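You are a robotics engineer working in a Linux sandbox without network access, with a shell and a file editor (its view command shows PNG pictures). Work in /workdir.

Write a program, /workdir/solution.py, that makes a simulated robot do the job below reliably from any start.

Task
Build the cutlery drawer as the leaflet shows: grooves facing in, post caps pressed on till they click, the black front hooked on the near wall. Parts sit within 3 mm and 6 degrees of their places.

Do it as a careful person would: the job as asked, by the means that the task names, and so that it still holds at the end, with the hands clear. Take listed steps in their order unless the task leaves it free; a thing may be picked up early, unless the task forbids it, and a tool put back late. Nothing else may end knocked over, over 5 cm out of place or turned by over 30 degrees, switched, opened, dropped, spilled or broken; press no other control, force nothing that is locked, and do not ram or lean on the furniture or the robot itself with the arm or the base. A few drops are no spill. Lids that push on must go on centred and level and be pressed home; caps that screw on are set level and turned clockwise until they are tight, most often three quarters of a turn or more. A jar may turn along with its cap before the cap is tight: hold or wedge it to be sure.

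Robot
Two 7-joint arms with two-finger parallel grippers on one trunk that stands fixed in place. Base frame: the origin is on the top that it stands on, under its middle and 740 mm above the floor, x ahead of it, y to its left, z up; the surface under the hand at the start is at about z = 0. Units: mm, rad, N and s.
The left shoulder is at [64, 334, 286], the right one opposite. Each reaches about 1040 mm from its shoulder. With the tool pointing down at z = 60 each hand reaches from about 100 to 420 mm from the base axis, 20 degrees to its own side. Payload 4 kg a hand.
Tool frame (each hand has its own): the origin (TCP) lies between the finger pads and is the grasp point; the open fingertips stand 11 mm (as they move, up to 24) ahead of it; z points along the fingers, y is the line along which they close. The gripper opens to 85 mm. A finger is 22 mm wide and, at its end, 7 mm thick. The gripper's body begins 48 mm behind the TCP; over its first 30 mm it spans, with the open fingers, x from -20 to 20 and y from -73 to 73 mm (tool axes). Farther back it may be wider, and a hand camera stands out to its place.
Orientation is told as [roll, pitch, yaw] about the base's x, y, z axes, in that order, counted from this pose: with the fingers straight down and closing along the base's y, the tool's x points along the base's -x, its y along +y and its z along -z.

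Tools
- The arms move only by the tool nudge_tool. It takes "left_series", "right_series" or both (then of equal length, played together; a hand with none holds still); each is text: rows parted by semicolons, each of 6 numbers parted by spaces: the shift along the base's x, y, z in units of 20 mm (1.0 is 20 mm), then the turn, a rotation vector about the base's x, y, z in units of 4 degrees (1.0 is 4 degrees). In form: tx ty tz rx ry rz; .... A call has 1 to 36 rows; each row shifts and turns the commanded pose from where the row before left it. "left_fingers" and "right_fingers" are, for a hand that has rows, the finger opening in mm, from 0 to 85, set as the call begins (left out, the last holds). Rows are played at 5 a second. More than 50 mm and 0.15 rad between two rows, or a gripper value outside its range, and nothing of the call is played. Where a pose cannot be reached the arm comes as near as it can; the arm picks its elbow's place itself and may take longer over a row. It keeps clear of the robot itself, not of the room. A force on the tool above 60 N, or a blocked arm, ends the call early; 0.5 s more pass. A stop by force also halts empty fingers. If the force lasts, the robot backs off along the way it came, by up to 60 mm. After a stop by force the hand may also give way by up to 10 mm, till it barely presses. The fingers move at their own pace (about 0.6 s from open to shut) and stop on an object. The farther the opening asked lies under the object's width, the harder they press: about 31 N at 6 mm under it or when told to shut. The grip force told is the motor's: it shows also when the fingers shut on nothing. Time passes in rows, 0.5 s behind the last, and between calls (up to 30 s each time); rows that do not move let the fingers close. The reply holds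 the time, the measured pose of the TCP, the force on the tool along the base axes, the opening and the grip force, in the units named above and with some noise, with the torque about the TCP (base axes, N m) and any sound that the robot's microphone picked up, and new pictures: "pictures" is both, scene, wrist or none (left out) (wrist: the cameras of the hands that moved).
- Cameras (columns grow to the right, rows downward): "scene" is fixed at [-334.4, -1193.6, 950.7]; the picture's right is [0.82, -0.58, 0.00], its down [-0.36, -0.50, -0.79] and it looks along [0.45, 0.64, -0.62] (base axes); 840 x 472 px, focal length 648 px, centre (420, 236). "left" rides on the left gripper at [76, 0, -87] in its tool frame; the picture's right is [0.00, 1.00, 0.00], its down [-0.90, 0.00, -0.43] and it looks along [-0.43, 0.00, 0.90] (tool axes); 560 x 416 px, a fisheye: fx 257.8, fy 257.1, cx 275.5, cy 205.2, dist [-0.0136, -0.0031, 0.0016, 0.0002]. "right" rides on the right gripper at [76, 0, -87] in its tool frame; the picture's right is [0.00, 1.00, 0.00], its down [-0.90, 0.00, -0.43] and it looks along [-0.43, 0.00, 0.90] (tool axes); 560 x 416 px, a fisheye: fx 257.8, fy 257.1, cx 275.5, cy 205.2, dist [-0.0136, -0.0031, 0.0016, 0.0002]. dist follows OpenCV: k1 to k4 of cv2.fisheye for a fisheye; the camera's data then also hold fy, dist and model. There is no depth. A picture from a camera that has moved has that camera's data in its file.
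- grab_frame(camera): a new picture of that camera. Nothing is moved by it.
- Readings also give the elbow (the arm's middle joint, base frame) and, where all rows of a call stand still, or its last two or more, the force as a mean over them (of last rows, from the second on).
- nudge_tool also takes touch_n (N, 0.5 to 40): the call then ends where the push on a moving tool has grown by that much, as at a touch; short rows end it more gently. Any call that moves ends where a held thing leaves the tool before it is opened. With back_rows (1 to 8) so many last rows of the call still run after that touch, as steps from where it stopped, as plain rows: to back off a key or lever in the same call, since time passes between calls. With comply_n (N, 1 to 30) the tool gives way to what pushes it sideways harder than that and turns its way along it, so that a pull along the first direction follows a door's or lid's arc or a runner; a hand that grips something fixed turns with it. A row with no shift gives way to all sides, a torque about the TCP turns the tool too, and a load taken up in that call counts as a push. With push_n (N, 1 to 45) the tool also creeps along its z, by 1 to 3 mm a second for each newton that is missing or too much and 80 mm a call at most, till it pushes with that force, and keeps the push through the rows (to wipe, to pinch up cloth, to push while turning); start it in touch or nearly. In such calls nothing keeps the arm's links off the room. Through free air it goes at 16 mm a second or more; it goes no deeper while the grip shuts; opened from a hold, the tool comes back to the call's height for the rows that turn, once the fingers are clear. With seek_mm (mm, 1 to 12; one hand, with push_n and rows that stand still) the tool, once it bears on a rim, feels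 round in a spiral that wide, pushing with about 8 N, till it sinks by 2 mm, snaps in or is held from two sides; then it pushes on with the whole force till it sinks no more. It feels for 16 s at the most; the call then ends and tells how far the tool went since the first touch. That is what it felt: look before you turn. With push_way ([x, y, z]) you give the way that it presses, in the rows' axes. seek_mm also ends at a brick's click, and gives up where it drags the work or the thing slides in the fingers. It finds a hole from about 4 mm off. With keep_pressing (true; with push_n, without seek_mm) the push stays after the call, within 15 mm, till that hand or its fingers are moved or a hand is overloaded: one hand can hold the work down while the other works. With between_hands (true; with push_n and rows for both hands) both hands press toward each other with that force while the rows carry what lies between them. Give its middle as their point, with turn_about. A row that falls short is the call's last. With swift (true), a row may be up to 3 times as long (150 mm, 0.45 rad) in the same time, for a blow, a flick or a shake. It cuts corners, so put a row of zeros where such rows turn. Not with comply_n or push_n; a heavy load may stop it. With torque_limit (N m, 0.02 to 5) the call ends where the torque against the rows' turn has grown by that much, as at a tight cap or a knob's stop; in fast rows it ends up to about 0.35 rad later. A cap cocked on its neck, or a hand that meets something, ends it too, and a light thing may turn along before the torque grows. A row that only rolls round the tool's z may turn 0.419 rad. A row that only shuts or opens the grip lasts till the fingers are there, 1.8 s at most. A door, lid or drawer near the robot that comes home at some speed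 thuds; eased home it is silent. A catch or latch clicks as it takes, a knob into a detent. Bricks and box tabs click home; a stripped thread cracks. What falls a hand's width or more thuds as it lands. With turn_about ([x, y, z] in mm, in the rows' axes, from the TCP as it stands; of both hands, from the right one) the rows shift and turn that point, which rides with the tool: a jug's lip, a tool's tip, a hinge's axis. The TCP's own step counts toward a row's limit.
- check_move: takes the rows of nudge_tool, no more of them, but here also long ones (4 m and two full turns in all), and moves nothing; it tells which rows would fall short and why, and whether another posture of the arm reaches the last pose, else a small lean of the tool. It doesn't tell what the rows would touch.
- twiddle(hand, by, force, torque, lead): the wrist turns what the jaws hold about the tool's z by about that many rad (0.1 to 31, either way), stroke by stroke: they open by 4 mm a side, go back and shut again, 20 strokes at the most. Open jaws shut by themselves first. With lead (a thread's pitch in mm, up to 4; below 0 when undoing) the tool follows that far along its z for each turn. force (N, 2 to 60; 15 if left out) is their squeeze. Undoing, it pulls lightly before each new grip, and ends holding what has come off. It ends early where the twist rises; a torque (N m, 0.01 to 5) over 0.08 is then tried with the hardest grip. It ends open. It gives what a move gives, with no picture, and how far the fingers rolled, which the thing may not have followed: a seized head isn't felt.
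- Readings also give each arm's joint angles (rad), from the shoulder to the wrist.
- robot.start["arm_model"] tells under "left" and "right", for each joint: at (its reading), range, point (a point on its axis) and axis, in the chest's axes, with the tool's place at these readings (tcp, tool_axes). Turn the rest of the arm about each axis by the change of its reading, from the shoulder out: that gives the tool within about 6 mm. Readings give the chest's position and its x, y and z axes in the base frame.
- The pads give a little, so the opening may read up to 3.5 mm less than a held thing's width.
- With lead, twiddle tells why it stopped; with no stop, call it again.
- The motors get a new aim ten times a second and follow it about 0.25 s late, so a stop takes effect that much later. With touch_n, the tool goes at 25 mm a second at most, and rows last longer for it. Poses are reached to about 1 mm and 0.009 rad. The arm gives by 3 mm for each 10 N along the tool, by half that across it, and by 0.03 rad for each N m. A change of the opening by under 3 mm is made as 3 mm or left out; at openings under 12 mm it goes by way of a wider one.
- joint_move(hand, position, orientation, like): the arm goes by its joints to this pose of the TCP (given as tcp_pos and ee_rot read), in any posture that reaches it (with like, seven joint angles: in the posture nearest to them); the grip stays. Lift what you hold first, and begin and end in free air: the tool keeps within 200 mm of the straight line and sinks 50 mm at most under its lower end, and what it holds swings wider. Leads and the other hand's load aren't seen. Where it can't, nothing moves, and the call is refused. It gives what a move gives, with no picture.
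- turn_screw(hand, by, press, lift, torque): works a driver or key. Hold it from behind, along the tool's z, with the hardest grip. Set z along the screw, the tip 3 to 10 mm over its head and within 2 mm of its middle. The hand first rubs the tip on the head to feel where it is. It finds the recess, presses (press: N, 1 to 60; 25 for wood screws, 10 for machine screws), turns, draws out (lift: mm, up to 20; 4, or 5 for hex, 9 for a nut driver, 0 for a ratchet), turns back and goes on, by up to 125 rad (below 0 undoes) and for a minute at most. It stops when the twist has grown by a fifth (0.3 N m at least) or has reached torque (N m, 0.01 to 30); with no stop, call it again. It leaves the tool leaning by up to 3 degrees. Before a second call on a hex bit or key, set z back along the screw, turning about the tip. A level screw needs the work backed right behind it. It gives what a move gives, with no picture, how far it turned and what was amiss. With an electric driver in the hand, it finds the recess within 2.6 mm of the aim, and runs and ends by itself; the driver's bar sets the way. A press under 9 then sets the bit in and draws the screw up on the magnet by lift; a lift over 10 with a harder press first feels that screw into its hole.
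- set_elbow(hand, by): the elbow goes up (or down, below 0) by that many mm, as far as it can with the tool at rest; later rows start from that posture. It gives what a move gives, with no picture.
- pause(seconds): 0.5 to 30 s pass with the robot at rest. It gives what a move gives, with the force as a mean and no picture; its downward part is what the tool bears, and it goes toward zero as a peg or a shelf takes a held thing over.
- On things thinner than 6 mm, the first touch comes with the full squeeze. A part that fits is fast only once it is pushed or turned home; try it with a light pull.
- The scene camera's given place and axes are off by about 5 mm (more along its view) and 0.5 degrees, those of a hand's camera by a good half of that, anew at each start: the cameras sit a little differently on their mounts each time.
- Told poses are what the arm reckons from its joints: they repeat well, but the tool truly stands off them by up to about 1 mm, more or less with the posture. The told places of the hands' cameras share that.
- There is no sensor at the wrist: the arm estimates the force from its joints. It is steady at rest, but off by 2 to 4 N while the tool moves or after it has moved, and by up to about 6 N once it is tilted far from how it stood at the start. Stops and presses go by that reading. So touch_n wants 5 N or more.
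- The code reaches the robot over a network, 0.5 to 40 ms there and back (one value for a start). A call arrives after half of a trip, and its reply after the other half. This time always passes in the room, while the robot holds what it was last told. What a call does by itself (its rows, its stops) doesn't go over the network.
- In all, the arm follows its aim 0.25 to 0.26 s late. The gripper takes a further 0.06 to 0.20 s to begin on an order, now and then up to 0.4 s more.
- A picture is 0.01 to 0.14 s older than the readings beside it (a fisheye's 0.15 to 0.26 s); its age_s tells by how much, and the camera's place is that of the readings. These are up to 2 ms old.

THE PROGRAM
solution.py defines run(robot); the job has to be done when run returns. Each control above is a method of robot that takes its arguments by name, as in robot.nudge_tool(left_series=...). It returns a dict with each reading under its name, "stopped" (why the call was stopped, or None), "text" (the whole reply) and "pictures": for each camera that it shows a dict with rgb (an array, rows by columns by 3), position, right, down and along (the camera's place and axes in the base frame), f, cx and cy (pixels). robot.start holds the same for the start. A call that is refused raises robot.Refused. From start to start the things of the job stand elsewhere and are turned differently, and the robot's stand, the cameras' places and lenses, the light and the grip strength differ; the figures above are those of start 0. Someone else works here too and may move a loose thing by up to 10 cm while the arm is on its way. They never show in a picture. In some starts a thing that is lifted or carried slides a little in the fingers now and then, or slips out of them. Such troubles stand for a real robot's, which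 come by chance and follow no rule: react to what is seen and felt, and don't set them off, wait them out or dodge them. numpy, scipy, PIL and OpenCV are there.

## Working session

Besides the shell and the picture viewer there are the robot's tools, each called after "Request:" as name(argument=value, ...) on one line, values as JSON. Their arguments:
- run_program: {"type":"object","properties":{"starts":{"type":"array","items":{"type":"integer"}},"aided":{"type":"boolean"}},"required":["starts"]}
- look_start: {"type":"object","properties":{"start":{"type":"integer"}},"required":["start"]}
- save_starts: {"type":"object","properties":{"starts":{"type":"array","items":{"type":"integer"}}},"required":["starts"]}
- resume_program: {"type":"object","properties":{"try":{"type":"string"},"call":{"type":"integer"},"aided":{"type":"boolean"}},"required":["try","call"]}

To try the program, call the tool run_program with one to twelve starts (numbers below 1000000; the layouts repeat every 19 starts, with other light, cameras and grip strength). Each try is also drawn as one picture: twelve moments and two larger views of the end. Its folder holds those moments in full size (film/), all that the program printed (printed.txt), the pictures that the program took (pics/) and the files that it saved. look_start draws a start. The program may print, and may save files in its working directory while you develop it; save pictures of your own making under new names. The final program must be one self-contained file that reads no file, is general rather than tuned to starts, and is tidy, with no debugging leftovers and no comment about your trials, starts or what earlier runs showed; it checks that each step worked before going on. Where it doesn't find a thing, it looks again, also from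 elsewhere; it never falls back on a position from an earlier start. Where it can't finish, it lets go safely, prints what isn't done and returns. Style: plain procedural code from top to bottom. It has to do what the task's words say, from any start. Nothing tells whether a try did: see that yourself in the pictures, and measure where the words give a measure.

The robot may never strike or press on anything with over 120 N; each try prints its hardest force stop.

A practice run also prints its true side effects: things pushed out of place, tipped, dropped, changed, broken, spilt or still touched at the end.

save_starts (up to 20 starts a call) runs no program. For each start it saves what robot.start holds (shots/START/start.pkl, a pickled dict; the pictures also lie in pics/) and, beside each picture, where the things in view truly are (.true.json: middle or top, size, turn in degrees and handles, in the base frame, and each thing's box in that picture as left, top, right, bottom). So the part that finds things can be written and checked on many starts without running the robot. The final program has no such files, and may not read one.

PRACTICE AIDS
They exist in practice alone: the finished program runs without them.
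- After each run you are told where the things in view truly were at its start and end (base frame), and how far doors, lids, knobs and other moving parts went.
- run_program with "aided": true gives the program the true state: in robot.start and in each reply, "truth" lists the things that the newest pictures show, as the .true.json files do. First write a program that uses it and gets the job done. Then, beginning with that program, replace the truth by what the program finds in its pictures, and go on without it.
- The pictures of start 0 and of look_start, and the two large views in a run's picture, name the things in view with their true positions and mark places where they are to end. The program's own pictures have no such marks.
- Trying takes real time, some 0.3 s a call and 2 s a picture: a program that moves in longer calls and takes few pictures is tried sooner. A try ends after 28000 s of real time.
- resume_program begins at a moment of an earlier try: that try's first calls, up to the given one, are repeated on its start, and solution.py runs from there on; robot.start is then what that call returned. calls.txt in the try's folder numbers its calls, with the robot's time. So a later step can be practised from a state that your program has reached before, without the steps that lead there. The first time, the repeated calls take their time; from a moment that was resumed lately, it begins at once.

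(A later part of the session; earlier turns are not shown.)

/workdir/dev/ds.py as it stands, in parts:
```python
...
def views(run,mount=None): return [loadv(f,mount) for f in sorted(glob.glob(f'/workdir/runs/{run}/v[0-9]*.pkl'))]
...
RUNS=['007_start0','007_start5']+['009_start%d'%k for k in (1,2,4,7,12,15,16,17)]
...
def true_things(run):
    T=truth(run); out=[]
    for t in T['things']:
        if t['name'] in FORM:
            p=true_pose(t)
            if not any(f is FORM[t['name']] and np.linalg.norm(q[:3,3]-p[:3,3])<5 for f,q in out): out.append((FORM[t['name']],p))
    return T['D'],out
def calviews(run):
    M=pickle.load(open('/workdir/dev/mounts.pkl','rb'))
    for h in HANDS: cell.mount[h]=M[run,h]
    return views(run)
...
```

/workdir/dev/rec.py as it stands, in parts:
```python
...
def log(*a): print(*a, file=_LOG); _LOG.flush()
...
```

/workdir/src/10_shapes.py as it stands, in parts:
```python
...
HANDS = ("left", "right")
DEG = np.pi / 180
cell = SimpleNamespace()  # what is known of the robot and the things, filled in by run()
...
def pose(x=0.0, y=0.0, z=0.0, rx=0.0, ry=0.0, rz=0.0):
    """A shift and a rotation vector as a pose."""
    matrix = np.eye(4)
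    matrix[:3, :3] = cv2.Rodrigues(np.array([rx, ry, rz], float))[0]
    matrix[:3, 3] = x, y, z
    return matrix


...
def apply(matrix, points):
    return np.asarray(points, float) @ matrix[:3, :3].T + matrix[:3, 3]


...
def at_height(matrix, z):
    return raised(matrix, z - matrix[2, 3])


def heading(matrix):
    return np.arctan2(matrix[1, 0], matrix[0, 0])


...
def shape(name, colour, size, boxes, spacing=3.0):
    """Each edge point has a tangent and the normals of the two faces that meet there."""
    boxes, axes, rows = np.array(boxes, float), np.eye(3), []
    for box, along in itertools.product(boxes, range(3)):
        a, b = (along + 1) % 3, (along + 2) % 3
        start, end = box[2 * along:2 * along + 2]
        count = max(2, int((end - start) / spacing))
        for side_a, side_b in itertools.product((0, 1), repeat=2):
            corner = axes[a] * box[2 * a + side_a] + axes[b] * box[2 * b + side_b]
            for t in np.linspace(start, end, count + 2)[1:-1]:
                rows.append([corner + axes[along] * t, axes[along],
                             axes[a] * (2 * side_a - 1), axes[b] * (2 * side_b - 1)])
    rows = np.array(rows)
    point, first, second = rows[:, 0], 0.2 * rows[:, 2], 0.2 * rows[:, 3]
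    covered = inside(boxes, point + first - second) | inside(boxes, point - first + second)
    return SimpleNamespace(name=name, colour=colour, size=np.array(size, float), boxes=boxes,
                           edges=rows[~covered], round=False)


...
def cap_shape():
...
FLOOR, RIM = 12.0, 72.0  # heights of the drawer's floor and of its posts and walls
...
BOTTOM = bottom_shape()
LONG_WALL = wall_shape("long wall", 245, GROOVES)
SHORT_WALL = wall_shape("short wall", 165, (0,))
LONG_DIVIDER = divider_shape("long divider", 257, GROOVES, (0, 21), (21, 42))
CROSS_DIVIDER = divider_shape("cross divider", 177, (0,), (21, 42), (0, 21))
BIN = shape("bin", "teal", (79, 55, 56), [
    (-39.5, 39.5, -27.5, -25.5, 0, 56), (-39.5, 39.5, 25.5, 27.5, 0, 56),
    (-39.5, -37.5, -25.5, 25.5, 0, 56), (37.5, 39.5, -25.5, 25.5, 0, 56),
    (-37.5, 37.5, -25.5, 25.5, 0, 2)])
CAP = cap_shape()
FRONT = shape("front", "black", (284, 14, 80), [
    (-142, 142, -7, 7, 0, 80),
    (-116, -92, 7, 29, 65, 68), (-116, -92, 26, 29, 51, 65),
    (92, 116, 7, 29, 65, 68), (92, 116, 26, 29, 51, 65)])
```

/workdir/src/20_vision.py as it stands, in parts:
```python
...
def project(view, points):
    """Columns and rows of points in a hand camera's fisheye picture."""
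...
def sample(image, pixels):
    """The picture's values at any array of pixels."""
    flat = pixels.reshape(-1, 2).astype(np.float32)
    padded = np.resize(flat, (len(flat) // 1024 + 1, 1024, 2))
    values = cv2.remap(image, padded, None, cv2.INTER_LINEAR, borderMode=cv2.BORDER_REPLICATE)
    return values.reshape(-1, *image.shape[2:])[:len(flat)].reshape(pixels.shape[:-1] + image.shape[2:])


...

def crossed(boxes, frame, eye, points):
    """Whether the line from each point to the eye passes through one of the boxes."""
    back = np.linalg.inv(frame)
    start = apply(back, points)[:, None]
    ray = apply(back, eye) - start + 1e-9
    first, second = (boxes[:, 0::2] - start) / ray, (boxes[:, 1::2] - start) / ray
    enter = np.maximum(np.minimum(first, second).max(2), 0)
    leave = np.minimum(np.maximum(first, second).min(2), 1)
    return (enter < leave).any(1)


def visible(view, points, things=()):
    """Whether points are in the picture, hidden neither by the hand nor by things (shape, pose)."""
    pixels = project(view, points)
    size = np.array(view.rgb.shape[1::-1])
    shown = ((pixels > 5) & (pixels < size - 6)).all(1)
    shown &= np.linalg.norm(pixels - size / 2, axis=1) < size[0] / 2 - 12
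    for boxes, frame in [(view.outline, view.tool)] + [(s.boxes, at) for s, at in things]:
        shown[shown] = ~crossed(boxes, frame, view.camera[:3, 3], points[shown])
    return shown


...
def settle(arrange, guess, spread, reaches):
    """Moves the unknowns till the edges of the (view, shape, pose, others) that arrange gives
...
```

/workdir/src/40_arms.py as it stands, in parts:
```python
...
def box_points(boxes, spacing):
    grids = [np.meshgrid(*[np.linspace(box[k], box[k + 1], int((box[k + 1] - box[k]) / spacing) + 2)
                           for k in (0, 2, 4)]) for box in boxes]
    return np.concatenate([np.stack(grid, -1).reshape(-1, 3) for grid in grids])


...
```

View /workdir/pics/a.png

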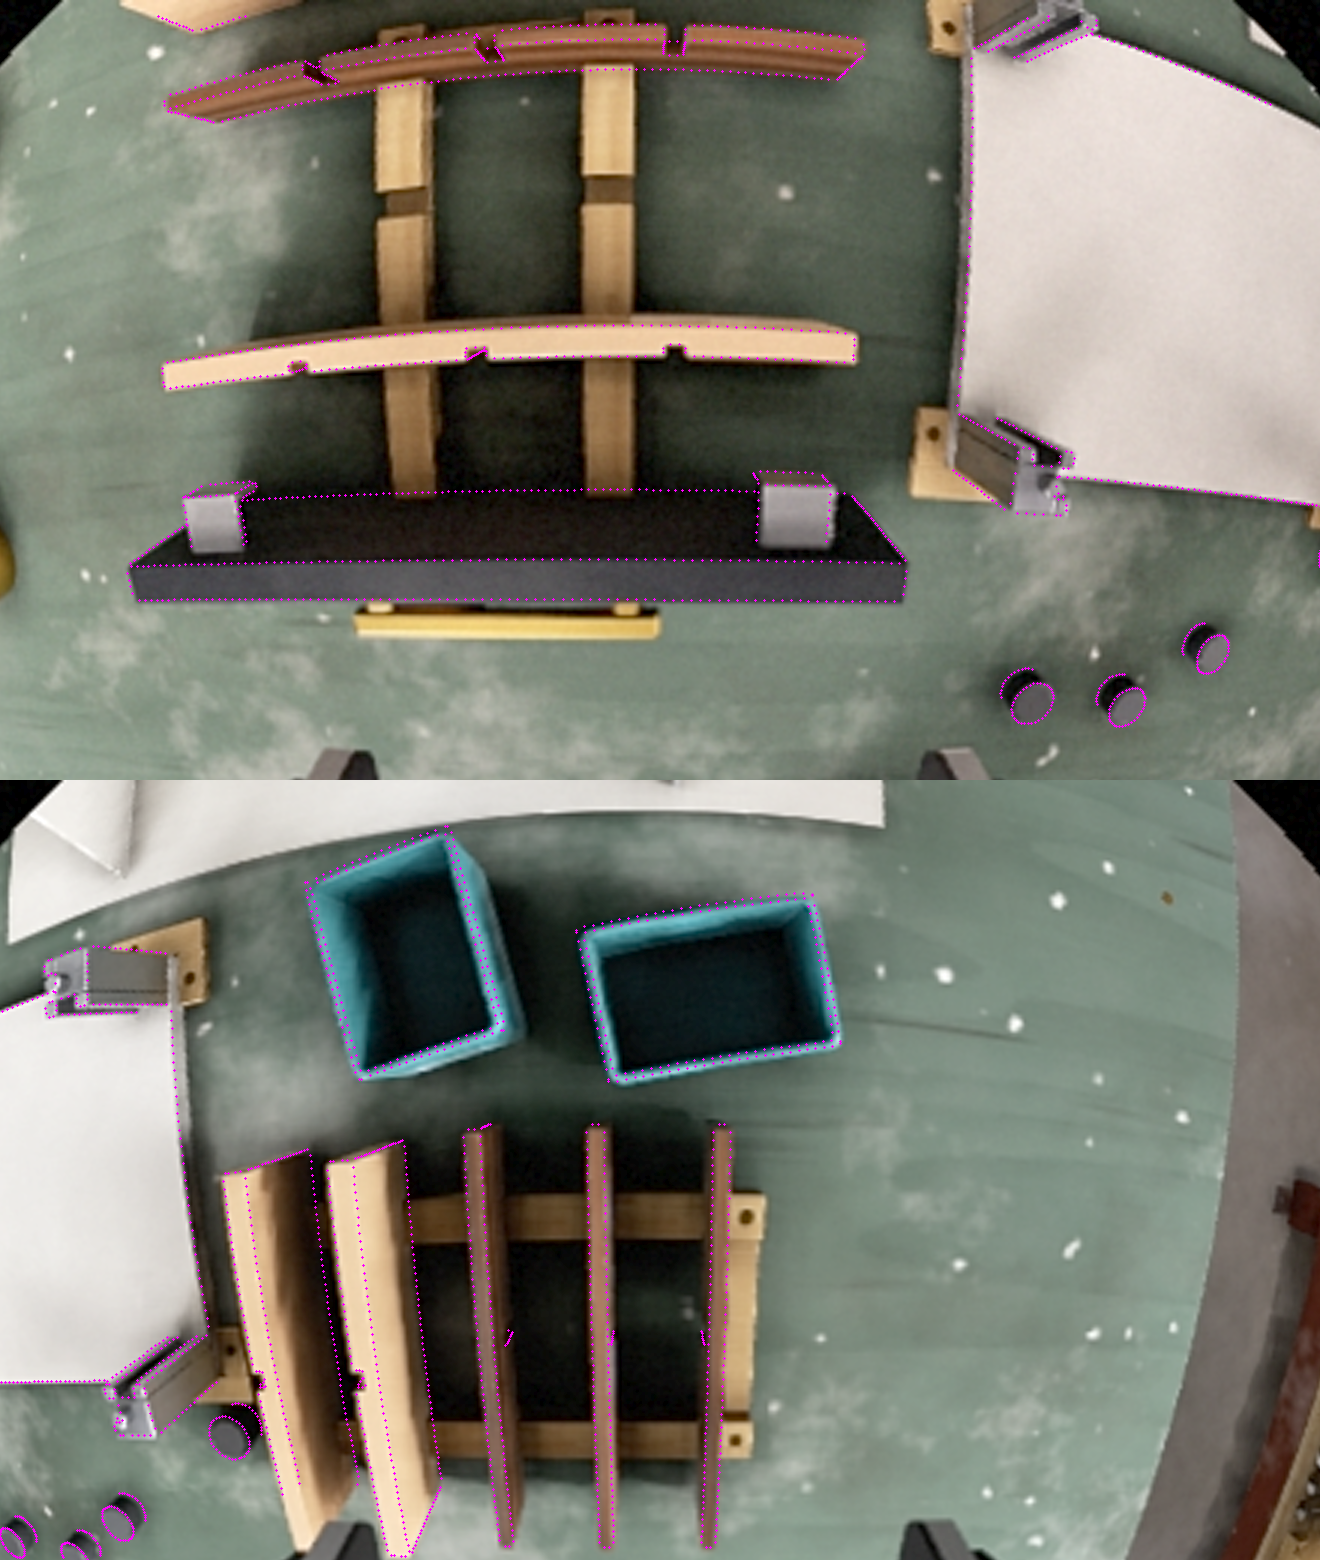

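```bash
cd /workdir && grep -h -A12 "^axis" runs/*/log.txt | cut -c1-150 | head -60; sed -n 1,24p runs/009_start16/log.txt | cut -c1-200
```

```text
axis 0
FINE [326.2, -309.0, 229.9] [-0.005, 0.0, 3.142] [0.417, -0.009, 0.351, 2.14, -0.003, 1.011, -0.066]
FINE [326.2, -309.1, 229.9] [-0.005, 0.0, 3.142] [0.417, -0.009, 0.351, 2.14, -0.002, 1.011, -0.066]
FINE [326.2, -309.1, 229.9] [-0.005, 0.0, 3.142] [0.417, -0.009, 0.351, 2.14, -0.002, 1.011, -0.066]
FINE [327.4, -309.9, 229.8] [-0.005, 0.0, 3.142] [0.415, -0.005, 0.353, 2.136, -0.003, 1.011, -0.063]
FINE [327.3, -309.9, 229.9] [-0.005, 0.0, 3.142] [0.415, -0.005, 0.353, 2.136, -0.003, 1.011, -0.063]
FINE [327.3, -309.9, 229.9] [-0.005, 0.0, 3.142] [0.415, -0.005, 0.353, 2.136, -0.003, 1.011, -0.063]
FINE [328.3, -309.5, 229.8] [-0.005, 0.0, 3.142] [0.415, -0.003, 0.353, 2.135, -0.005, 1.011, -0.063]
FINE [328.3, -309.5, 229.8] [-0.005, 0.0, 3.142] [0.415, -0.003, 0.353, 2.135, -0.005, 1.011, -0.063]
FINE [329.1, -309.2, 229.8] [-0.005, 0.0, 3.142] [0.415, 0.0, 0.353, 2.133, -0.005, 1.011, -0.061]
axis 1
FINE [329.2, -309.2, 229.8] [-0.005, 0.0, 3.142] [0.415, 0.0, 0.353, 2.133, -0.005, 1.011, -0.061]
FINE [329.2, -309.2, 229.8] [-0.005, 0.0, 3.142] [0.415, 0.0, 0.353, 2.133, -0.005, 1.011, -0.061]
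FINE [328.9, -308.1, 229.6] [-0.005, 0.0, 3.14] [0.417, -0.002, 0.349, 2.133, -0.005, 1.009, -0.066]
FINE [328.9, -308.2, 229.7] [-0.005, 0.0, 3.142] [0.417, -0.002, 0.349, 2.133, -0.005, 1.009, -0.066]
FINE [328.9, -308.2, 229.7] [-0.005, 0.0, 3.142] [0.417, -0.002, 0.349, 2.133, -0.005, 1.009, -0.066]
FINE [328.5, -307.3, 229.7] [-0.005, 0.0, 3.142] [0.419, -0.002, 0.347, 2.133, -0.005, 1.009, -0.07]
FINE [328.5, -307.3, 229.8] [-0.005, 0.0, 3.142] [0.419, -0.002, 0.347, 2.133, -0.005, 1.009, -0.07]
FINE [329.1, -306.4, 229.6] [-0.005, 0.0, 3.142] [0.421, 0.0, 0.346, 2.133, -0.005, 1.009, -0.072]
FINE [329.0, -306.5, 229.8] [-0.005, 0.0, 3.142] [0.421, 0.0, 0.347, 2.133, -0.005, 1.009, -0.072]
axis 2
FINE [329.0, -306.5, 229.8] [-0.005, 0.0, 3.142] [0.421, 0.0, 0.347, 2.133, -0.005, 1.009, -0.072]
FINE [328.7, -305.7, 230.8] [-0.005, 0.0, 3.142] [0.422, -0.003, 0.344, 2.131, -0.005, 1.012, -0.077]
FINE [328.7, -305.8, 230.7] [-0.005, 0.0, 3.142] [0.422, -0.003, 0.344, 2.131, -0.005, 1.012, -0.077]
FINE [328.4, -305.6, 231.7] [-0.005, 0.0, 3.142] [0.422, -0.005, 0.344, 2.129, -0.003, 1.016, -0.077]
FINE [328.5, -305.6, 231.7] [-0.005, 0.0, 3.142] [0.422, -0.003, 0.344, 2.129, -0.003, 1.016, -0.077]
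FINE [328.5, -305.6, 231.7] [-0.005, 0.0, 3.142] [0.422, -0.003, 0.344, 2.129, -0.003, 1.016, -0.077]
FINE [328.6, -305.7, 232.6] [-0.005, 0.0, 3.142] [0.422, -0.005, 0.344, 2.128, -0.003, 1.019, -0.077]
FINE [328.5, -305.7, 232.5] [-0.005, 0.0, 3.142] [0.422, -0.005, 0.344, 2.128, -0.003, 1.019, -0.077]
FINE [328.7, -305.6, 233.6] [-0.005, 0.0, 3.142] [0.422, -0.007, 0.344, 2.124, -0.003, 1.023, -0.079]
axis 3
FINE [328.6, -305.6, 233.5] [-0.005, 0.0, 3.142] [0.422, -0.007, 0.344, 2.124, -0.003, 1.023, -0.079]
FINE [328.6, -305.6, 233.5] [-0.005, 0.0, 3.142] [0.422, -0.007, 0.344, 2.124, -0.003, 1.023, -0.079]
FINE [328.7, -305.7, 233.5] [-0.014, -0.003, 3.142] [0.417, -0.005, 0.349, 2.124, -0.014, 1.026, -0.063]
FINE [328.7, -305.7, 233.4] [-0.014, -0.003, 3.142] [0.417, -0.005, 0.349, 2.124, -0.014, 1.026, -0.063]
FINE [328.8, -306.6, 233.4] [-0.021, 0.002, -3.142] [0.412, -0.009, 0.354, 2.128, -0.021, 1.021, -0.047]
FINE [328.8, -306.6, 233.2] [-0.021, 0.0, -3.142] [0.412, -0.007, 0.354, 2.126, -0.021, 1.021, -0.047]
axis 4
FINE [328.8, -306.6, 233.3] [-0.021, 0.0, -3.142] [0.412, -0.009, 0.354, 2.126, -0.021, 1.021, -0.047]
FINE [329.0, -306.2, 233.4] [-0.026, -0.01, -3.142] [0.408, 0.0, 0.358, 2.119, -0.031, 1.031, -0.033]
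FINE [328.8, -306.2, 233.3] [-0.026, -0.01, -3.142] [0.408, 0.0, 0.358, 2.119, -0.031, 1.031, -0.033]
FINE [328.8, -306.2, 233.3] [-0.026, -0.01, -3.142] [0.408, 0.0, 0.358, 2.119, -0.031, 1.031, -0.033]
FINE [328.9, -306.2, 233.4] [-0.023, -0.019, -3.142] [0.408, 0.007, 0.358, 2.112, -0.031, 1.04, -0.035]
FINE [328.9, -306.2, 233.3] [-0.023, -0.019, -3.142] [0.408, 0.007, 0.358, 2.112, -0.031, 1.04, -0.035]
axis 5
FINE [328.9, -306.2, 233.3] [-0.023, -0.019, -3.142] [0.408, 0.007, 0.358, 2.112, -0.031, 1.04, -0.035]
FINE [328.9, -306.2, 233.3] [-0.023, -0.019, -3.131] [0.408, 0.007, 0.358, 2.112, -0.031, 1.04, -0.024]
FINE [328.9, -306.2, 233.3] [-0.023, -0.019, -3.133] [0.408, 0.007, 0.358, 2.112, -0.031, 1.04, -0.026]
FINE [328.9, -306.1, 233.3] [-0.025, -0.019, -3.124] [0.408, 0.007, 0.358, 2.112, -0.031, 1.04, -0.017]
FINE [328.9, -306.2, 233.2] [-0.023, -0.019, -3.124] [0.408, 0.007, 0.358, 2.112, -0.031, 1.04, -0.017]
FINE [328.9, -306.2, 233.2] [-0.023, -0.019, -3.124] [0.408, 0.007, 0.358, 2.112, -0.031, 1.04, -0.017]
    0.9 l 2 to [435.7 450.6 330. ] err [-0.5  0.  -0.1] [ 0.  -0.1 -0.1] F [0.6, 1.2, -0.6] M [-0.14, -0.01, 0.08] w 85.1 el 44 q7 -2.67 -2.83  
    2.0 r 3 to [375.6  13.7 330. ] err [-0.2  0.  -0.1] [0.1 0.  0. ] F [0.9, 0.3, -0.9] M [0.0, 0.09, -0.03] w 85.1 el 7 q7 2.31 2.31  
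    7.8 l 26 to [340. 250. 400.] err [0.1 0.8 0.4] [ 0.1 -0.3  0.3] F [0.8, 1.6, -0.5] M [-0.22, 0.02, 0.07] w 85.1 el 11 q7 -0.3 -0.29  
   13.5 r 26 to [ 340. -250.  400.] err [0.2 0.8 0.1] [ 0.  -0.1  0. ] F [1.2, 0.9, 0.7] M [-0.18, 0.25, 0.06] w 85.1 el 14 q7 -0.31 -0.28  
   16.2 l 10 to [239.9 600.2 330. ] err [ 0.3  1.2 -0.2] [-0.1  0.3  0.1] F [1.0, 1.7, 1.0] M [-0.2, 0.07, 0.06] w 85.1 el 13 q7 0.04 -0.02  
   19.5 r 14 to [390. 145. 215.] err [0.  2.  0.3] [-0.2  0.2 -0.1] F [1.9, 0.5, 1.0] M [-0.03, 0.27, 0.1] w 85.1 el 3 q7 0.62 0.61  
   22.9 r 14 to [365. 170. 215.] err [-0.1  0.1  0.2] [ 0.2 -0.2 -0.1] F [1.4, 0.4, 0.4] M [-0.06, 0.17, -0.04] w 85.1 el 45 q7 -0.86 -1.02  
   24.2 r 4 to [345. 170. 130.] err [-0.1  0.2  0.7] [ 0.  -0.  -0.1] F [-0.3, 0.9, -0.7] M [0.03, -0.06, 0.02] w 85.1 el 48 q7 -0.86 -1.05  
   27.6 r 14 to [390. 195. 215.] err [ 0.8 -0.6 -0.1] [ 0.1 -0.2  0.1] F [-0.3, 0.5, 0.5] M [-0.2, -0.11, 0.0] w 85.1 el 83 q7 -2.3 -2.58  
   36.2 r 38 to [415. 170. 215.] err [ 1.8 -1.7  0.5] [-0.1 -0.1 -0.1] F [-0.7, 0.6, 0.1] M [-0.08, 0.01, 0.02] w 85.1 el 38 q7 2.09 2.19  
   43.4 r 33 to [ 239.9 -599.8  330. ] err [0.5 0.3 0.6] [-0.2 -0.1  0. ] F [1.9, 1.6, 0.9] M [-0.26, 0.36, 0.05] w 85.1 el 5 q7 0.02 -0.02  
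   46.8 l 13 to [390. 145. 215.] err [ 0.8 -0.4 -0.4] [-0.2  0.  -0.2] F [0.0, 1.6, -0.7] M [-0.25, -0.1, 0.19] w 85.1 el 6 q7 -2.07 -2.07  
   50.1 l 14 to [365. 170. 215.] err [-0.7 -0.3  0. ] [-0.2 -0.1  0. ] F [-0.2, 1.7, -0.8] M [-0.24, -0.09, 0.19] w 85.1 el 24 q7 -0.55 -0.48  
   51.4 l 4 to [345. 170. 130.] err [ 0.  -0.6 -0.2] [-0.1 -0.   0. ] F [1.9, 0.9, -0.3] M [-0.08, 0.27, 0.06] w 85.1 el 32 q7 -0.64 -0.51  
   54.8 l 14 to [390. 195. 215.] err [ 0.2 -0.5 -0.4] [-0.1 -0.   0.2] F [1.6, 2.2, -0.9] M [-0.33, 0.22, 0.0] w 85.1 el 59 q7 0.98 1.18  
   58.1 l 14 to [415. 170. 215.] err [ 0.4  0.  -0.7] [-0.2 -0.   0.1] F [0.0, 1.0, -0.2] M [-0.22, -0.03, 0.1] w 85.1 el 125 q7 2.29 2.72  
   63.9 l 26 to [285. 440. 230.] err [ 0.  -0.2 -0.3] [ 0.  -0.2  0.2] F [1.9, 0.3, 0.6] M [-0.07, 0.14, 0.1] w 85.1 el 0 q7 0.48 0.45  
   65.4 l 5 to [395. 550. 230.] err [-0.2  0.  -0.6] [-0.1 -0.1  0.1] F [1.0, 1.5, -0.5] M [-0.23, -0.07, 0.15] w 85.1 el 34 q7 0.48 0.58  
   69.4 l 17 to [235. -70. 230.] err [ 0.  -1.2 -0.8] [ 0.2 -0.2  0.1] F [1.3, 1.3, -0.4] M [-0.23, 0.08, 0.18] w 85.1 el 102 q7 -1.5 -1.17  
   73.7 l 18 to [239.9 600.2 330. ] err [-0.6  0.5 -0.5] [-0.3  0.   0.1] F [0.2, 0.5, -1.0] M [0.0, 0.05, 0.1] w 85.1 el 3 q7 0.02 -0.01  
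   76.6 r 12 to [ 345. -180.  230.] err [0.  1.5 0.5] [ 0.1 -0.1  0. ] F [1.3, 0.8, 0.2] M [-0.12, 0.04, 0.04] w 85.1 el 4 q7 -0.48 -0.49  
   79.7 r 12 to [ 239.9 -599.8  330. ] err [-0.6 -1.2  0.6] [ 0.2 -0.   0. ] F [0.5, 0.2, 0.4] M [-0.12, 0.2, -0.03] w 85.1 el 10 q7 0.04 -0.01  
   82.6 l 11 to [205. 230. 230.] err [-0.3  0.3 -0.8] [-0.2 -0.2 -0.2] F [0.7, 0.6, 1.1] M [-0.03, 0.02, 0.03] w 85.1 el 57 q7 -0.37 -0.6  
   84.1 l 5 to [205.  80. 230.] err [ 0.5 -0.1  0.3] [ 0.1 -0.1 -0. ] F [-0.4, 1.0, -0.4] M [-0.11, -0.07, 0.21] w 85.1 el 32 q7 -1.15 -1.05  
```

```bash
cd /workdir && cat > src/30_search.py <<'E'


# ---------------------------------------------------------------- finding things in pictures

TINTS = {  # log(red/green), log(blue/green) and log(green) against the white plate: mean, spread
    "pale": ((0.16, -0.27, -0.1), (0.10, 0.14, 0.35)),
    "brown": ((0.42, -0.33, -1.05), (0.14, 0.20, 0.50)),
    "black": ((-0.02, 0.05, -1.1), (0.08, 0.09, 0.70)),
    "teal": ((-0.62, 0.04, -0.6), (0.24, 0.14, 0.70))}


def tints(view):
    red, green, blue = cv2.split(np.log(cv2.GaussianBlur(view.rgb, (0, 0), 0.7) / cell.white[view.hand] + 0.02))
    return np.dstack([red - green, blue - green, green])


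def likeness(view, colour):
    mean, spread = TINTS[colour]
    return np.exp(-0.5 * (((tints(view) - mean) / spread) ** 2).sum(2)).astype(np.float32)


def level_grid(origin, counts, step):
    """Points on the level plane around the origin; rows run along its x."""
    x, y = np.meshgrid(*[(np.arange(n) - (n - 1) / 2) * step for n in counts], indexing="ij")
    return apply(origin, np.stack([x, y, 0 * x], -1))


def spot_drawer(view):
    """The score and pose of the best white plate of the drawer's size with darker bench all round."""
    white = view.rgb.min(2) / np.percentile(view.rgb.min(2), 97)
    best = (-1.0, None)
    for yaw in np.arange(-42, 43, 3) * DEG:
        points = level_grid(pose(*view.tool[:2, 3], FLOOR, rz=yaw), (150, 220), 4.0)
        shown = visible(view, points.reshape(-1, 3)).reshape(150, 220)
        plan = np.where(shown, np.minimum(sample(white, project(view, points)), 0.8), 0.4)
        sides = [np.roll(strip, side * (half - 1), axis) - np.roll(strip, side * (half + 2), axis)
                 for axis, half, strip in ((0, 25, cv2.blur(plan, (51, 3))), (1, 35, cv2.blur(plan, (3, 31))))
                 for side in (-1, 1)]
        score = np.min(sides, 0) + np.mean(sides, 0)
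        peak = np.unravel_index(score.argmax(), score.shape)
        if score[peak] > best[0]:
            best = score[peak], pose(*points[peak][:2], rz=yaw)
    return best


def plan_of(form, views, points):
    """How much the points look like the form's top, judged most by the views from straight above."""
    total, weights = 0.0, 1e-9
    for view in views:
        ray = view.camera[:3, 3] - points
        distance = np.linalg.norm(ray, axis=-1)
        weight = (ray[..., 2] / distance) ** 4 * (200 / distance) ** 2
        weight[weight < 0.004] = 0
        weight[weight > 0] *= visible(view, points[weight > 0])
        total, weights = total + weight * sample(likeness(view, form.colour), project(view, points)), weights + weight
    return (total / weights).astype(np.float32)


def top_pattern(form, yaw, step):
    """Weights that sum a plan over the form's top face, less what lies beside it and beyond its ends."""
    length, width = form.size[:2] / 2
    count = int((length + 26) / step) * 2 + 1
    x, y, _ = np.abs(level_grid(pose(rz=-yaw), (count, count), step)).transpose(2, 0, 1)
    outside = np.hypot(x, y) - length if form.round else np.maximum(x - length, y - width)
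    if form.hollow:
        outside = np.abs(outside + 1.5) - 1.5
    areas = [(1, np.clip(0.5 - outside / step, 0, 1)), (-1, (outside > 2) & (outside < 7))]
    if length > 5 * width:
        areas.append((-0.8, (x > length + 4) & (x < length + 24) & (y < width)))
    return sum(weight * area / area.sum() for weight, area in areas)


def spot(form, views, origin, extent, step=2.0):
    """Scores and poses of what looks like the form in an area around the origin."""
    points = level_grid(at_height(origin, form.size[2] + 2), [int(e / step) for e in extent], step)
    plan = plan_of(form, views, points)
    yaws = [0.0] if form.round else np.linspace(0, np.pi, 2 * int(form.size[0] / 4), endpoint=False)
    best, best_yaw = np.full(plan.shape, -1.0), np.zeros(plan.shape)
    for yaw in yaws:
        score = cv2.filter2D(plan, -1, top_pattern(form, yaw, step), borderType=cv2.BORDER_CONSTANT)
        best_yaw[score > best] = yaw
        best = np.maximum(best, score)
    peaks = (best >= cv2.dilate(best, np.ones((9, 9)))) & (best > 0.15)
    return [(score, pose(*point[:2], 2, rz=heading(origin) + yaw))
            for score, point, yaw in zip(best[peaks], points[peaks], best_yaw[peaks])]


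def top_edges(form, edges):
    return edges[:, 0, 2] > form.size[2] - 0.1


def measure(form, at, views, others, reaches=(6, 4, 2, 1.5)):
    """Fits a standing thing to the views. Returns its pose and how well its outline was found, 0 to 1."""
    def arrange(values):
        return [(view, form, at @ pose(*values[:3], rz=values[3]), others) for view in views]

    values, edges, found = settle(arrange, np.zeros(4), (5, 5, 2, 0 if form.round else 0.06), reaches)
    top = top_edges(form, edges)
    ends = top & (np.abs(edges[:, 0, 0]) > form.size[0] / 2 - 0.6)
    shares = [found[part].sum() / (part.sum() + 1) for part in (top, ends)]
    return at @ pose(*values[:3], rz=values[3]), np.sqrt(shares[0] * shares[1])
E
python - <<'E'
import re
p='/workdir/src/10_shapes.py'; s=open(p).read()
s=s.replace("edges=rows[~covered], round=False)","edges=rows[~covered], round=False, hollow=False)")
s=s.replace("CAP = cap_shape()","BIN.hollow = True\nCAP = cap_shape()")
open(p,'w').write(s)
E
cat > /tmp/b.py <<'E'
exec(open('/workdir/dev/ds.py').read())
def setwhite(V,D):
    cell.white={}
    for h in HANDS:
        v=[v for v in V if v.hand==h and v.tag=='cal'][0]
        P=apply(D,box_points([(-70,70,-110,110,12.2,12.3)],10)); ok=visible(v,P)
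        cell.white[h]=np.median(sample(v.rgb,project(v,P[ok])),0)
for r in RUNS[int(sys.argv[1]):int(sys.argv[2])]:
    V=calviews(r); D,T=true_things(r); setwhite(V,D)
    W=[v for v in V if v.tag!='cal']
    print(r)
    for f in (LONG_WALL,SHORT_WALL,LONG_DIVIDER,CROSS_DIVIDER,BIN,CAP,FRONT):
        t0=time.time()
        C=sorted(spot(f,W,D@pose(-100,-40),(620,1300)),key=lambda c:-c[0]); t1=time.time()-t0
        out=[]
        for s,at in C[:7]:
            near=sorted(W,key=lambda v:np.linalg.norm(v.camera[:3,3]-at[:3,3]))[:2]
            at2,q=measure(f,at,near,[(BOTTOM,D)])
            d=min(np.linalg.norm(p[:3,3]-at2[:3,3]) for g,p in T if g is f)
            out.append('%.2f/%.2f%s'%(s,q,'*%.1f'%d if d<6 else ''))
        print('  %-14s'%f.name,sum(g is f for g,p in T),'%.1fs'%t1,' '.join(out))
E
python /tmp/b.py 0 5 > /tmp/o1 & python /tmp/b.py 5 10 > /tmp/o2; wait; cat /tmp/o1 /tmp/o2
```

```text
007_start0
  long wall      2 2.5s 0.77/0.80*1.7 0.73/0.75*1.2 0.45/0.37 0.43/0.63 0.43/0.74 0.33/0.35 0.31/0.35
  short wall     2 2.4s 0.65/0.93*1.2 0.62/0.92*1.0 0.48/0.49 0.48/0.45 0.48/0.61 0.45/0.45 0.33/0.26
  long divider   1 2.3s 0.62/0.63*1.7 0.52/0.00 0.52/0.00 0.42/0.38 0.42/0.00 0.36/0.64 0.30/0.00
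  cross divider  3 2.6s 0.76/0.89*1.4 0.61/0.91*1.3 0.53/0.93*1.3 0.44/0.63 0.34/0.53 0.33/0.40 0.25/0.45
  bin            2 2.5s 0.66/0.85*2.0 0.55/0.53*0.4 0.31/0.35 0.27/0.30 0.26/0.29 0.25/0.44 0.24/0.46
  post cap       4 2.0s 0.66/0.55*1.7 0.62/0.38*2.1 0.62/0.58*1.4 0.50/0.48*1.6 0.28/0.43 0.26/0.43 0.26/0.00
  front          1 2.2s 0.51/0.68*1.0 0.28/0.00 0.23/0.31
007_start5
  long wall      2 3.1s 0.79/0.96*1.0 0.78/0.91*0.8 0.50/0.61 0.50/0.51 0.46/0.30 0.45/0.86 0.34/0.00
  short wall     2 2.3s 0.72/0.79*1.5 0.68/0.95*1.6 0.52/0.73 0.52/0.60 0.52/0.61 0.51/0.65 0.33/0.37
  long divider   1 2.4s 0.62/0.91*1.4 0.46/0.00 0.40/0.00 0.40/0.36 0.39/0.00 0.29/0.00 0.26/0.55
  cross divider  3 2.4s 0.67/0.80*1.6 0.58/0.69*1.8 0.57/0.80*1.4 0.46/0.72 0.41/0.62 0.32/0.51 0.31/0.58
  bin            2 1.5s 0.60/0.41*1.3 0.45/0.36*4.2 0.28/0.48 0.27/0.40 0.24/0.43 0.22/0.18 0.18/0.22
  post cap       4 2.2s 0.60/0.46*2.0 0.59/0.54*4.0 0.56/0.62*3.1 0.52/0.79*0.6 0.41/0.61 0.35/0.42 0.32/0.30
  front          1 3.2s 0.69/0.93*1.7 0.36/0.00
009_start1
  long wall      2 2.8s 0.80/0.71*3.9 0.74/0.86*2.4 0.46/0.22 0.45/0.60 0.45/0.42 0.45/0.87 0.36/0.30
  short wall     2 2.2s 0.68/0.95*0.8 0.66/0.97*1.0 0.52/0.69 0.50/0.65 0.48/0.68 0.45/0.65 0.34/0.35
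  long divider   1 2.7s 0.65/0.70*2.8 0.47/0.29 0.40/0.31 0.40/0.31 0.40/0.00 0.35/0.56 0.33/0.39
  cross divider  3 2.8s 0.68/0.86*0.9 0.58/0.92*1.2 0.50/0.93*0.7 0.47/0.44 0.40/0.62 0.31/0.57 0.28/0.24
  bin            2 1.7s 0.63/0.69*1.4 0.52/0.73*3.7 0.26/0.50 0.25/0.50 0.25/0.39 0.24/0.50 0.23/0.40
  post cap       4 1.6s 0.69/0.66*1.3 0.68/0.60*0.9 0.67/0.44*2.1 0.65/0.64*0.6 0.44/0.68 0.42/0.46 0.35/0.56
  front          1 2.4s 0.66/0.83*1.8 0.37/0.00 0.22/0.00 0.20/0.00
009_start2
  long wall      2 2.2s 0.54/0.96*0.7 0.52/0.96*0.9 0.45/0.38 0.45/0.00 0.45/0.54 0.45/0.00 0.45/0.63
  short wall     2 2.4s 0.66/0.88*2.3 0.66/0.94*1.9 0.46/0.65 0.44/0.65 0.28/0.29 0.22/0.73 0.21/0.65
  long divider   1 2.3s 0.57/0.93*0.6 0.45/0.00 0.45/0.61 0.39/0.59 0.39/0.48 0.37/0.43 0.27/0.29
  cross divider  3 2.7s 0.65/0.88*2.6 0.57/0.90*3.3 0.54/0.92*2.8 0.40/0.73 0.37/0.64 0.28/0.58 0.27/0.00
  bin            2 1.6s 0.59/0.30*3.0 0.58/0.56*3.4 0.27/0.35 0.27/0.20 0.27/0.37 0.25/0.46 0.24/0.37
  post cap       4 1.8s 0.60/0.65*2.6 0.57/0.66*1.8 0.55/0.48*3.2 0.51/0.56*2.1 0.36/0.00 0.30/0.23 0.30/0.59
  front          1 2.6s 0.64/0.92*0.7
009_start4
  long wall      2 2.4s 0.68/0.83*1.3 0.66/0.78*0.4 0.49/0.84 0.48/0.25 0.48/0.00 0.44/0.00 0.36/0.00
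  short wall     2 2.6s 0.72/0.75*1.5 0.64/0.96*1.4 0.47/0.65 0.44/0.62 0.43/0.65 0.37/0.60 0.28/0.28
  long divider   1 2.8s 0.64/0.75*0.3 0.50/0.00 0.50/0.38 0.44/0.00 0.42/0.00 0.29/0.49 0.25/0.27
  cross divider  3 2.6s 0.73/0.85*1.8 0.63/0.86*2.1 0.60/0.94*2.3 0.46/0.46 0.38/0.62 0.28/0.53 0.24/0.26
  bin            2 2.6s 0.54/0.62*1.7 0.44/0.51*2.7 0.22/0.24 0.21/0.29 0.21/0.53 0.21/0.33 0.21/0.48
  post cap       4 2.4s 0.68/0.68*2.0 0.68/0.84*1.4 0.66/0.66*3.3 0.60/0.65*2.9 0.44/0.28 0.41/0.65 0.41/0.69
  front          1 3.0s 0.68/0.88*1.0 0.36/0.00 0.24/0.00 0.22/0.00 0.22/0.00 0.21/0.00 0.17/0.00
009_start7
  long wall      2 2.4s 0.78/0.96*1.2 0.76/0.97*1.0 0.48/0.71 0.44/0.58 0.44/0.76 0.34/0.00 0.33/0.21
  short wall     2 2.4s 0.70/0.93*1.6 0.64/0.95*1.8 0.49/0.64 0.49/0.65 0.49/0.73 0.45/0.64 0.35/0.00
  long divider   1 2.3s 0.64/0.93*1.4 0.50/0.00 0.41/0.31 0.41/0.00 0.37/0.32 0.32/0.00 0.26/0.57
  cross divider  3 2.6s 0.72/0.89*1.3 0.59/0.91*0.8 0.54/0.94*1.3 0.50/0.64 0.38/0.63 0.33/0.58 0.30/0.73
  bin            2 2.1s 0.57/0.82*1.2 0.48/0.43*0.9 0.27/0.32 0.27/0.43 0.26/0.47 0.26/0.37 0.25/0.51
  post cap       4 1.4s 0.71/0.63*0.7 0.68/0.72*1.5 0.68/0.70*0.9 0.61/0.63*1.7 0.37/0.73 0.32/0.41 0.31/0.00
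  front          1 3.0s 0.65/0.89*1.1 0.32/0.00 0.18/0.15 0.17/0.00 0.17/0.00 0.17/0.41
009_start12
  long wall      2 2.8s 0.78/0.97*1.1 0.77/0.95*1.1 0.38/0.71 0.37/0.60 0.36/0.00 0.36/0.21 0.33/0.30
  short wall     2 2.7s 0.55/0.91*2.6 0.52/0.64 0.52/0.76 0.49/0.65 0.45/0.95*0.8 0.42/0.67 0.35/0.45
  long divider   1 2.9s 0.71/0.91*1.1 0.42/0.00 0.42/0.00 0.42/0.26 0.34/0.00 0.34/0.00 0.34/0.00
  cross divider  3 2.5s 0.61/0.63*3.1 0.54/0.65 0.49/0.92*0.7 0.43/0.63 0.35/0.80*3.7 0.32/0.58 0.24/0.55
  bin            2 3.0s 0.62/0.25*1.5 0.60/0.76*1.8 0.27/0.37 0.27/0.52 0.27/0.52 0.26/0.44 0.25/0.46
  post cap       4 2.6s 0.76/0.64*1.0 0.74/0.52*2.9 0.73/0.48*0.5 0.61/0.52*2.5 0.48/0.57 0.40/0.62 0.34/0.58
  front          1 2.9s 0.70/0.83*1.4 0.17/0.00
009_start15
  long wall      2 2.2s 0.76/0.96*1.1 0.76/0.90*0.7 0.43/0.69 0.42/0.61 0.42/0.37 0.33/0.00 0.32/0.46
  short wall     2 2.5s 0.62/0.71*3.7 0.62/0.65*2.1 0.49/0.65 0.49/0.65 0.47/0.60 0.44/0.60 0.35/0.00
  long divider   1 2.4s 0.65/0.90*0.9 0.47/0.00 0.47/0.00 0.38/0.00 0.36/0.37 0.36/0.00 0.32/0.00
  cross divider  3 1.8s 0.69/0.88*2.5 0.55/0.00*3.1 0.53/0.91*2.9 0.44/0.61 0.42/0.45 0.32/0.00 0.32/0.56
  bin            2 1.3s 0.53/0.72*1.2 0.52/0.19*2.6 0.31/0.36 0.26/0.39 0.23/0.47 0.23/0.49 0.22/0.38
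  post cap       4 2.3s 0.71/0.69*1.2 0.67/0.73*0.5 0.61/0.54*2.3 0.57/0.72*4.4 0.29/0.00 0.26/0.40 0.25/0.41
  front          1 2.3s 0.57/0.88*2.0 0.30/0.00 0.19/0.32
009_start16
  long wall      2 2.6s 0.74/0.91*1.2 0.74/0.90*0.6 0.49/0.44 0.49/0.68 0.49/0.50 0.47/0.39 0.47/0.62
  short wall     2 2.5s 0.73/0.86*1.7 0.69/0.83*1.9 0.52/0.65 0.46/0.45 0.46/0.65 0.43/0.53 0.28/0.00
  long divider   1 2.4s 0.60/0.90*1.2 0.48/0.49 0.48/0.40 0.48/0.00 0.39/0.00 0.39/0.32 0.36/0.55
  cross divider  3 2.9s 0.70/0.59*1.9 0.56/0.93*1.3 0.52/0.66*2.0 0.39/0.44 0.37/0.63 0.22/0.40 0.22/0.66
  bin            2 2.5s 0.61/0.52*3.0 0.59/0.39*3.9 0.29/0.22 0.28/0.42 0.27/0.37 0.27/0.53 0.26/0.26
  post cap       4 2.6s 0.75/0.75*1.0 0.74/0.69*0.9 0.72/0.88*1.6 0.55/0.47*1.6 0.45/0.61 0.30/0.49 0.29/0.00
  front          1 2.7s 0.58/0.95*0.4 0.32/0.00 0.23/0.00 0.22/0.00 0.16/0.00 0.15/0.00
009_start17
  long wall      2 2.3s 0.73/0.82*1.9 0.68/0.71*3.0 0.44/0.00 0.44/0.59 0.43/0.42 0.43/0.00 0.33/0.00
  short wall     2 1.8s 0.64/0.79*1.3 0.63/0.95*1.9 0.45/0.65 0.44/0.50 0.43/0.64 0.43/0.65 0.26/0.00
  long divider   1 2.8s 0.68/0.77*3.4 0.47/0.00 0.38/0.00 0.38/0.54 0.33/0.00 0.27/0.00 0.27/0.44
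  cross divider  3 2.3s 0.68/0.76*2.3 0.55/0.86*1.0 0.49/0.72 0.41/0.43 0.39/0.56*1.5 0.27/0.58 0.24/0.55
  bin            2 1.5s 0.57/0.28*2.8 0.55/0.57*1.6 0.27/0.45 0.26/0.34 0.25/0.45 0.24/0.31 0.23/0.33
  post cap       4 2.3s 0.73/0.56*0.8 0.69/0.63*1.5 0.66/0.88*5.2 0.64/0.72*4.3 0.49/0.57 0.45/0.60 0.36/0.00
  front          1 3.1s 0.70/0.78*2.6 0.35/0.00 0.27/0.00 0.27/0.00 0.23/0.00 0.23/0.00 0.23/0.00
```

```bash
cd /workdir && python - <<'E'
p='/workdir/src/20_vision.py'; s=open(p).read()
old=s[s.index("def crossed("):s.index("def visible(")]
new='''def crossed(boxes, frame, eye, points):
    """Whether the line from each point to the eye passes through one of the boxes."""
    back = np.linalg.inv(frame)
    start = apply(back, points)[:, None]
    ray = apply(back, eye) - start + 1e-9
    hull = np.c_[boxes[:, 0::2].min(0), boxes[:, 1::2].max(0)].reshape(1, 6)
    hit = np.ones(len(points), bool)
    for group in (hull, boxes):
        first, second = ((group[:, k::2] - start[hit]) / ray[hit] for k in (0, 1))
        enter = np.maximum(np.minimum(first, second).max(2), 0)
        leave = np.minimum(np.maximum(first, second).min(2), 1)
        hit[hit] = (enter < leave).any(1)
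    return hit


'''
s=s.replace(old,new); open(p,'w').write(s)
p='/workdir/src/30_search.py'; s=open(p).read()
old=s[s.index("def top_pattern("):s.index("def top_edges(")]
new='''def top_patterns(form, yaw, step):
    """Weights that sum a plan over the form's top face less its border, and beyond a board's ends."""
    length, width = form.size[:2] / 2
    count = int((length + 26) / step) * 2 + 1
    x, y, _ = level_grid(pose(rz=-yaw), (count, count), step).transpose(2, 0, 1)
    outside = np.hypot(x, y) - length if form.round else np.maximum(np.abs(x) - length, np.abs(y) - width)
    if form.hollow:
        outside = np.abs(outside + 1.5) - 1.5
    areas = [np.clip(0.5 - outside / step, 0, 1), (outside > 2) & (outside < 7)]
    if length > 5 * width:
        areas += [(np.abs(side * x - length - 14) < 10) & (np.abs(y) < width) for side in (-1, 1)]
    face, border, *ends = [area / area.sum() for area in areas]
    return [face - border] + [face - (border + end) / 2 - end / 4 for end in ends]


def spot(form, views, origin, extent, step=2.0):
    """Scores and poses of what looks like the form in an area around the origin."""
    points = level_grid(at_height(origin, form.size[2] + 2), [int(e / step) for e in extent], step)
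    plan = plan_of(form, views, points)
    yaws = [0.0] if form.round else np.linspace(0, np.pi, 2 * int(form.size[0] / 4), endpoint=False)
    best, best_yaw = np.full(plan.shape, -1.0), np.zeros(plan.shape)
    for yaw in yaws:
        score = np.min([cv2.filter2D(plan, -1, pattern, borderType=cv2.BORDER_CONSTANT)
                        for pattern in top_patterns(form, yaw, step)], 0)
        best_yaw[score > best] = yaw
        best = np.maximum(best, score)
    peaks = (best >= cv2.dilate(best, np.ones((9, 9)))) & (best > 0.15)
    return [(score, pose(*point[:2], 2, rz=heading(origin) + yaw))
            for score, point, yaw in zip(best[peaks], points[peaks], best_yaw[peaks])]


'''
s=s.replace(old,new); open(p,'w').write(s)
E
python /tmp/b.py 0 3 > /tmp/o1 & python /tmp/b.py 6 10 > /tmp/o2; wait; cat /tmp/o1 /tmp/o2 | cut -c1-120
```

```text
007_start0
  long wall      2 4.9s 0.77/0.80*1.8 0.73/0.78*1.2 0.45/0.65 0.45/0.44 0.45/0.73 0.44/0.56 0.43/0.73
  short wall     2 3.9s 0.67/0.93*1.2 0.63/0.92*1.0 0.44/0.44 0.43/0.45 0.41/0.45 0.41/0.61 0.32/0.34
  long divider   1 4.6s 0.63/0.63*1.7 0.52/0.00 0.52/0.45 0.52/0.00 0.42/0.38 0.42/0.25 0.42/0.53
  cross divider  3 4.5s 0.76/0.89*1.4 0.61/0.91*1.3 0.53/0.93*1.3 0.45/0.63 0.32/0.41 0.31/0.43 0.26/0.45
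  bin            2 2.5s 0.66/0.85*2.0 0.55/0.53*0.4 0.31/0.35 0.27/0.30 0.26/0.29 0.25/0.44 0.24/0.46
  post cap       4 1.9s 0.66/0.55*1.7 0.62/0.38*2.1 0.62/0.58*1.4 0.50/0.48*1.6 0.28/0.43 0.26/0.43 0.26/0.00
  front          1 4.3s 0.54/0.68*1.0 0.24/0.00 0.24/0.00 0.17/0.36
007_start5
  long wall      2 4.9s 0.79/0.91*0.8 0.78/0.96*1.0 0.51/0.61 0.51/0.52 0.51/0.25 0.47/0.00 0.47/0.30
  short wall     2 4.5s 0.74/0.79*1.5 0.69/0.95*1.6 0.47/0.60 0.46/0.60 0.44/0.73 0.44/0.65 0.35/0.21
  long divider   1 3.9s 0.62/0.91*1.4 0.46/0.39 0.46/0.42 0.40/0.00 0.40/0.35 0.40/0.00 0.39/0.44
  cross divider  3 3.6s 0.67/0.80*1.6 0.58/0.69*1.8 0.57/0.80*1.4 0.47/0.72 0.39/0.62 0.33/0.58 0.32/0.29
  bin            2 3.2s 0.60/0.41*1.3 0.45/0.36*4.2 0.28/0.48 0.27/0.40 0.24/0.43 0.22/0.18 0.18/0.22
  post cap       4 1.2s 0.60/0.46*2.0 0.59/0.54*4.0 0.56/0.62*3.1 0.52/0.79*0.6 0.41/0.61 0.35/0.42 0.32/0.30
  front          1 4.6s 0.71/0.93*1.7 0.25/0.31 0.18/0.12 0.16/0.00
009_start1
  long wall      2 4.0s 0.79/0.71*3.8 0.76/0.86*2.4 0.47/0.22 0.47/0.59 0.46/0.69 0.46/0.71 0.46/0.00
  short wall     2 3.9s 0.69/0.95*0.8 0.67/0.97*1.0 0.47/0.65 0.44/0.32 0.44/0.65 0.39/0.68 0.39/0.64
  long divider   1 4.9s 0.65/0.70*2.8 0.47/0.00 0.47/0.42 0.40/0.31 0.40/0.31 0.40/0.44 0.35/0.37
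  cross divider  3 4.6s 0.68/0.86*0.9 0.58/0.92*1.2 0.50/0.93*0.7 0.47/0.44 0.39/0.62 0.31/0.57 0.31/0.57
  bin            2 2.2s 0.63/0.69*1.4 0.52/0.73*3.7 0.26/0.50 0.25/0.50 0.25/0.39 0.24/0.50 0.23/0.40
  post cap       4 1.2s 0.69/0.66*1.3 0.68/0.60*0.9 0.67/0.44*2.1 0.65/0.64*0.6 0.44/0.68 0.42/0.46 0.35/0.56
  front          1 3.8s 0.68/0.83*1.8 0.31/0.00 0.22/0.00 0.20/0.00
009_start12
  long wall      2 4.5s 0.77/0.97*1.1 0.76/0.95*1.1 0.38/0.52 0.38/0.25 0.38/0.60 0.32/0.30 0.32/0.21
  short wall     2 3.7s 0.56/0.91*2.6 0.46/0.32 0.46/0.95*0.8 0.45/0.23 0.45/0.63 0.39/0.67 0.34/0.19
  long divider   1 4.7s 0.71/0.91*1.1 0.42/0.00 0.42/0.29 0.34/0.26 0.34/0.54 0.34/0.37 0.34/0.37
  cross divider  3 4.3s 0.61/0.63*3.1 0.49/0.92*0.7 0.45/0.65 0.39/0.63 0.35/0.80*3.7 0.31/0.32 0.31/0.42
  bin            2 1.7s 0.62/0.25*1.5 0.60/0.76*1.8 0.27/0.37 0.27/0.52 0.27/0.52 0.26/0.44 0.25/0.46
  post cap       4 2.4s 0.76/0.64*1.0 0.74/0.52*2.9 0.73/0.48*0.5 0.61/0.52*2.5 0.48/0.57 0.40/0.62 0.34/0.58
  front          1 5.3s 0.72/0.83*1.4 0.30/0.00 0.18/0.00 0.16/0.00 0.16/0.24 0.15/0.00
009_start15
  long wall      2 4.0s 0.77/0.90*0.7 0.77/0.96*1.1 0.43/0.69 0.43/0.53 0.43/0.37 0.43/0.65 0.43/0.73
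  short wall     2 3.1s 0.63/0.65*2.1 0.63/0.71*3.7 0.44/0.65 0.44/0.65 0.44/0.60 0.42/0.42 0.39/0.00
  long divider   1 4.9s 0.67/0.90*0.9 0.47/0.00 0.47/0.00 0.47/0.00 0.47/0.25 0.38/0.00 0.38/0.44
  cross divider  3 4.8s 0.69/0.88*2.5 0.55/0.00*3.1 0.53/0.91*2.9 0.44/0.61 0.39/0.45 0.30/0.36 0.30/0.00
  bin            2 1.5s 0.53/0.72*1.2 0.52/0.19*2.6 0.31/0.36 0.26/0.39 0.23/0.47 0.23/0.49 0.22/0.38
  post cap       4 1.0s 0.71/0.69*1.2 0.67/0.73*0.5 0.61/0.54*2.3 0.57/0.72*4.4 0.29/0.00 0.26/0.40 0.25/0.41
  front          1 5.2s 0.57/0.88*2.0 0.24/0.41 0.20/0.31 0.18/0.29
009_start16
  long wall      2 4.0s 0.75/0.91*1.2 0.73/0.90*0.6 0.50/0.58 0.50/0.30 0.50/0.38 0.47/0.62 0.47/0.39
  short wall     2 3.3s 0.74/0.86*1.7 0.70/0.83*1.9 0.48/0.65 0.41/0.32 0.40/0.44 0.40/0.60 0.38/0.00
  long divider   1 4.1s 0.61/0.90*1.2 0.48/0.40 0.48/0.41 0.48/0.41 0.48/0.41 0.48/0.35 0.48/0.35
  cross divider  3 3.6s 0.70/0.59*1.9 0.56/0.93*1.3 0.52/0.66*2.0 0.41/0.63 0.39/0.44 0.26/0.40 0.24/0.40
  bin            2 1.8s 0.61/0.52*3.0 0.59/0.39*3.9 0.29/0.22 0.28/0.42 0.27/0.37 0.27/0.53 0.26/0.26
  post cap       4 1.1s 0.75/0.75*1.0 0.74/0.69*0.9 0.72/0.88*1.6 0.55/0.47*1.6 0.45/0.61 0.30/0.49 0.29/0.00
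  front          1 3.6s 0.59/0.95*0.4 0.29/0.00 0.27/0.00 0.27/0.00 0.26/0.00 0.25/0.00 0.23/0.00
009_start17
  long wall      2 3.9s 0.73/0.82*1.9 0.68/0.71*3.0 0.44/0.39 0.44/0.58 0.44/0.59 0.44/0.51 0.44/0.42
  short wall     2 3.0s 0.65/0.79*1.3 0.64/0.95*1.9 0.42/0.64 0.41/0.00 0.39/0.64 0.39/0.22 0.37/0.65
  long divider   1 2.9s 0.68/0.77*3.4 0.47/0.00 0.47/0.00 0.47/0.00 0.47/0.00 0.38/0.61 0.38/0.27
  cross divider  3 2.7s 0.68/0.76*2.3 0.55/0.86*1.0 0.50/0.72 0.42/0.53 0.39/0.56*1.5 0.29/0.32 0.26/0.31
  bin            2 1.2s 0.57/0.28*2.8 0.55/0.57*1.6 0.27/0.45 0.26/0.34 0.25/0.45 0.24/0.31 0.23/0.33
  post cap       4 0.8s 0.73/0.56*0.8 0.69/0.63*1.5 0.66/0.88*5.2 0.64/0.72*4.3 0.49/0.57 0.45/0.60 0.36/0.00
  front          1 3.3s 0.70/0.78*2.6 0.29/0.00 0.27/0.00 0.27/0.00 0.25/0.00 0.23/0.00 0.23/0.00
```

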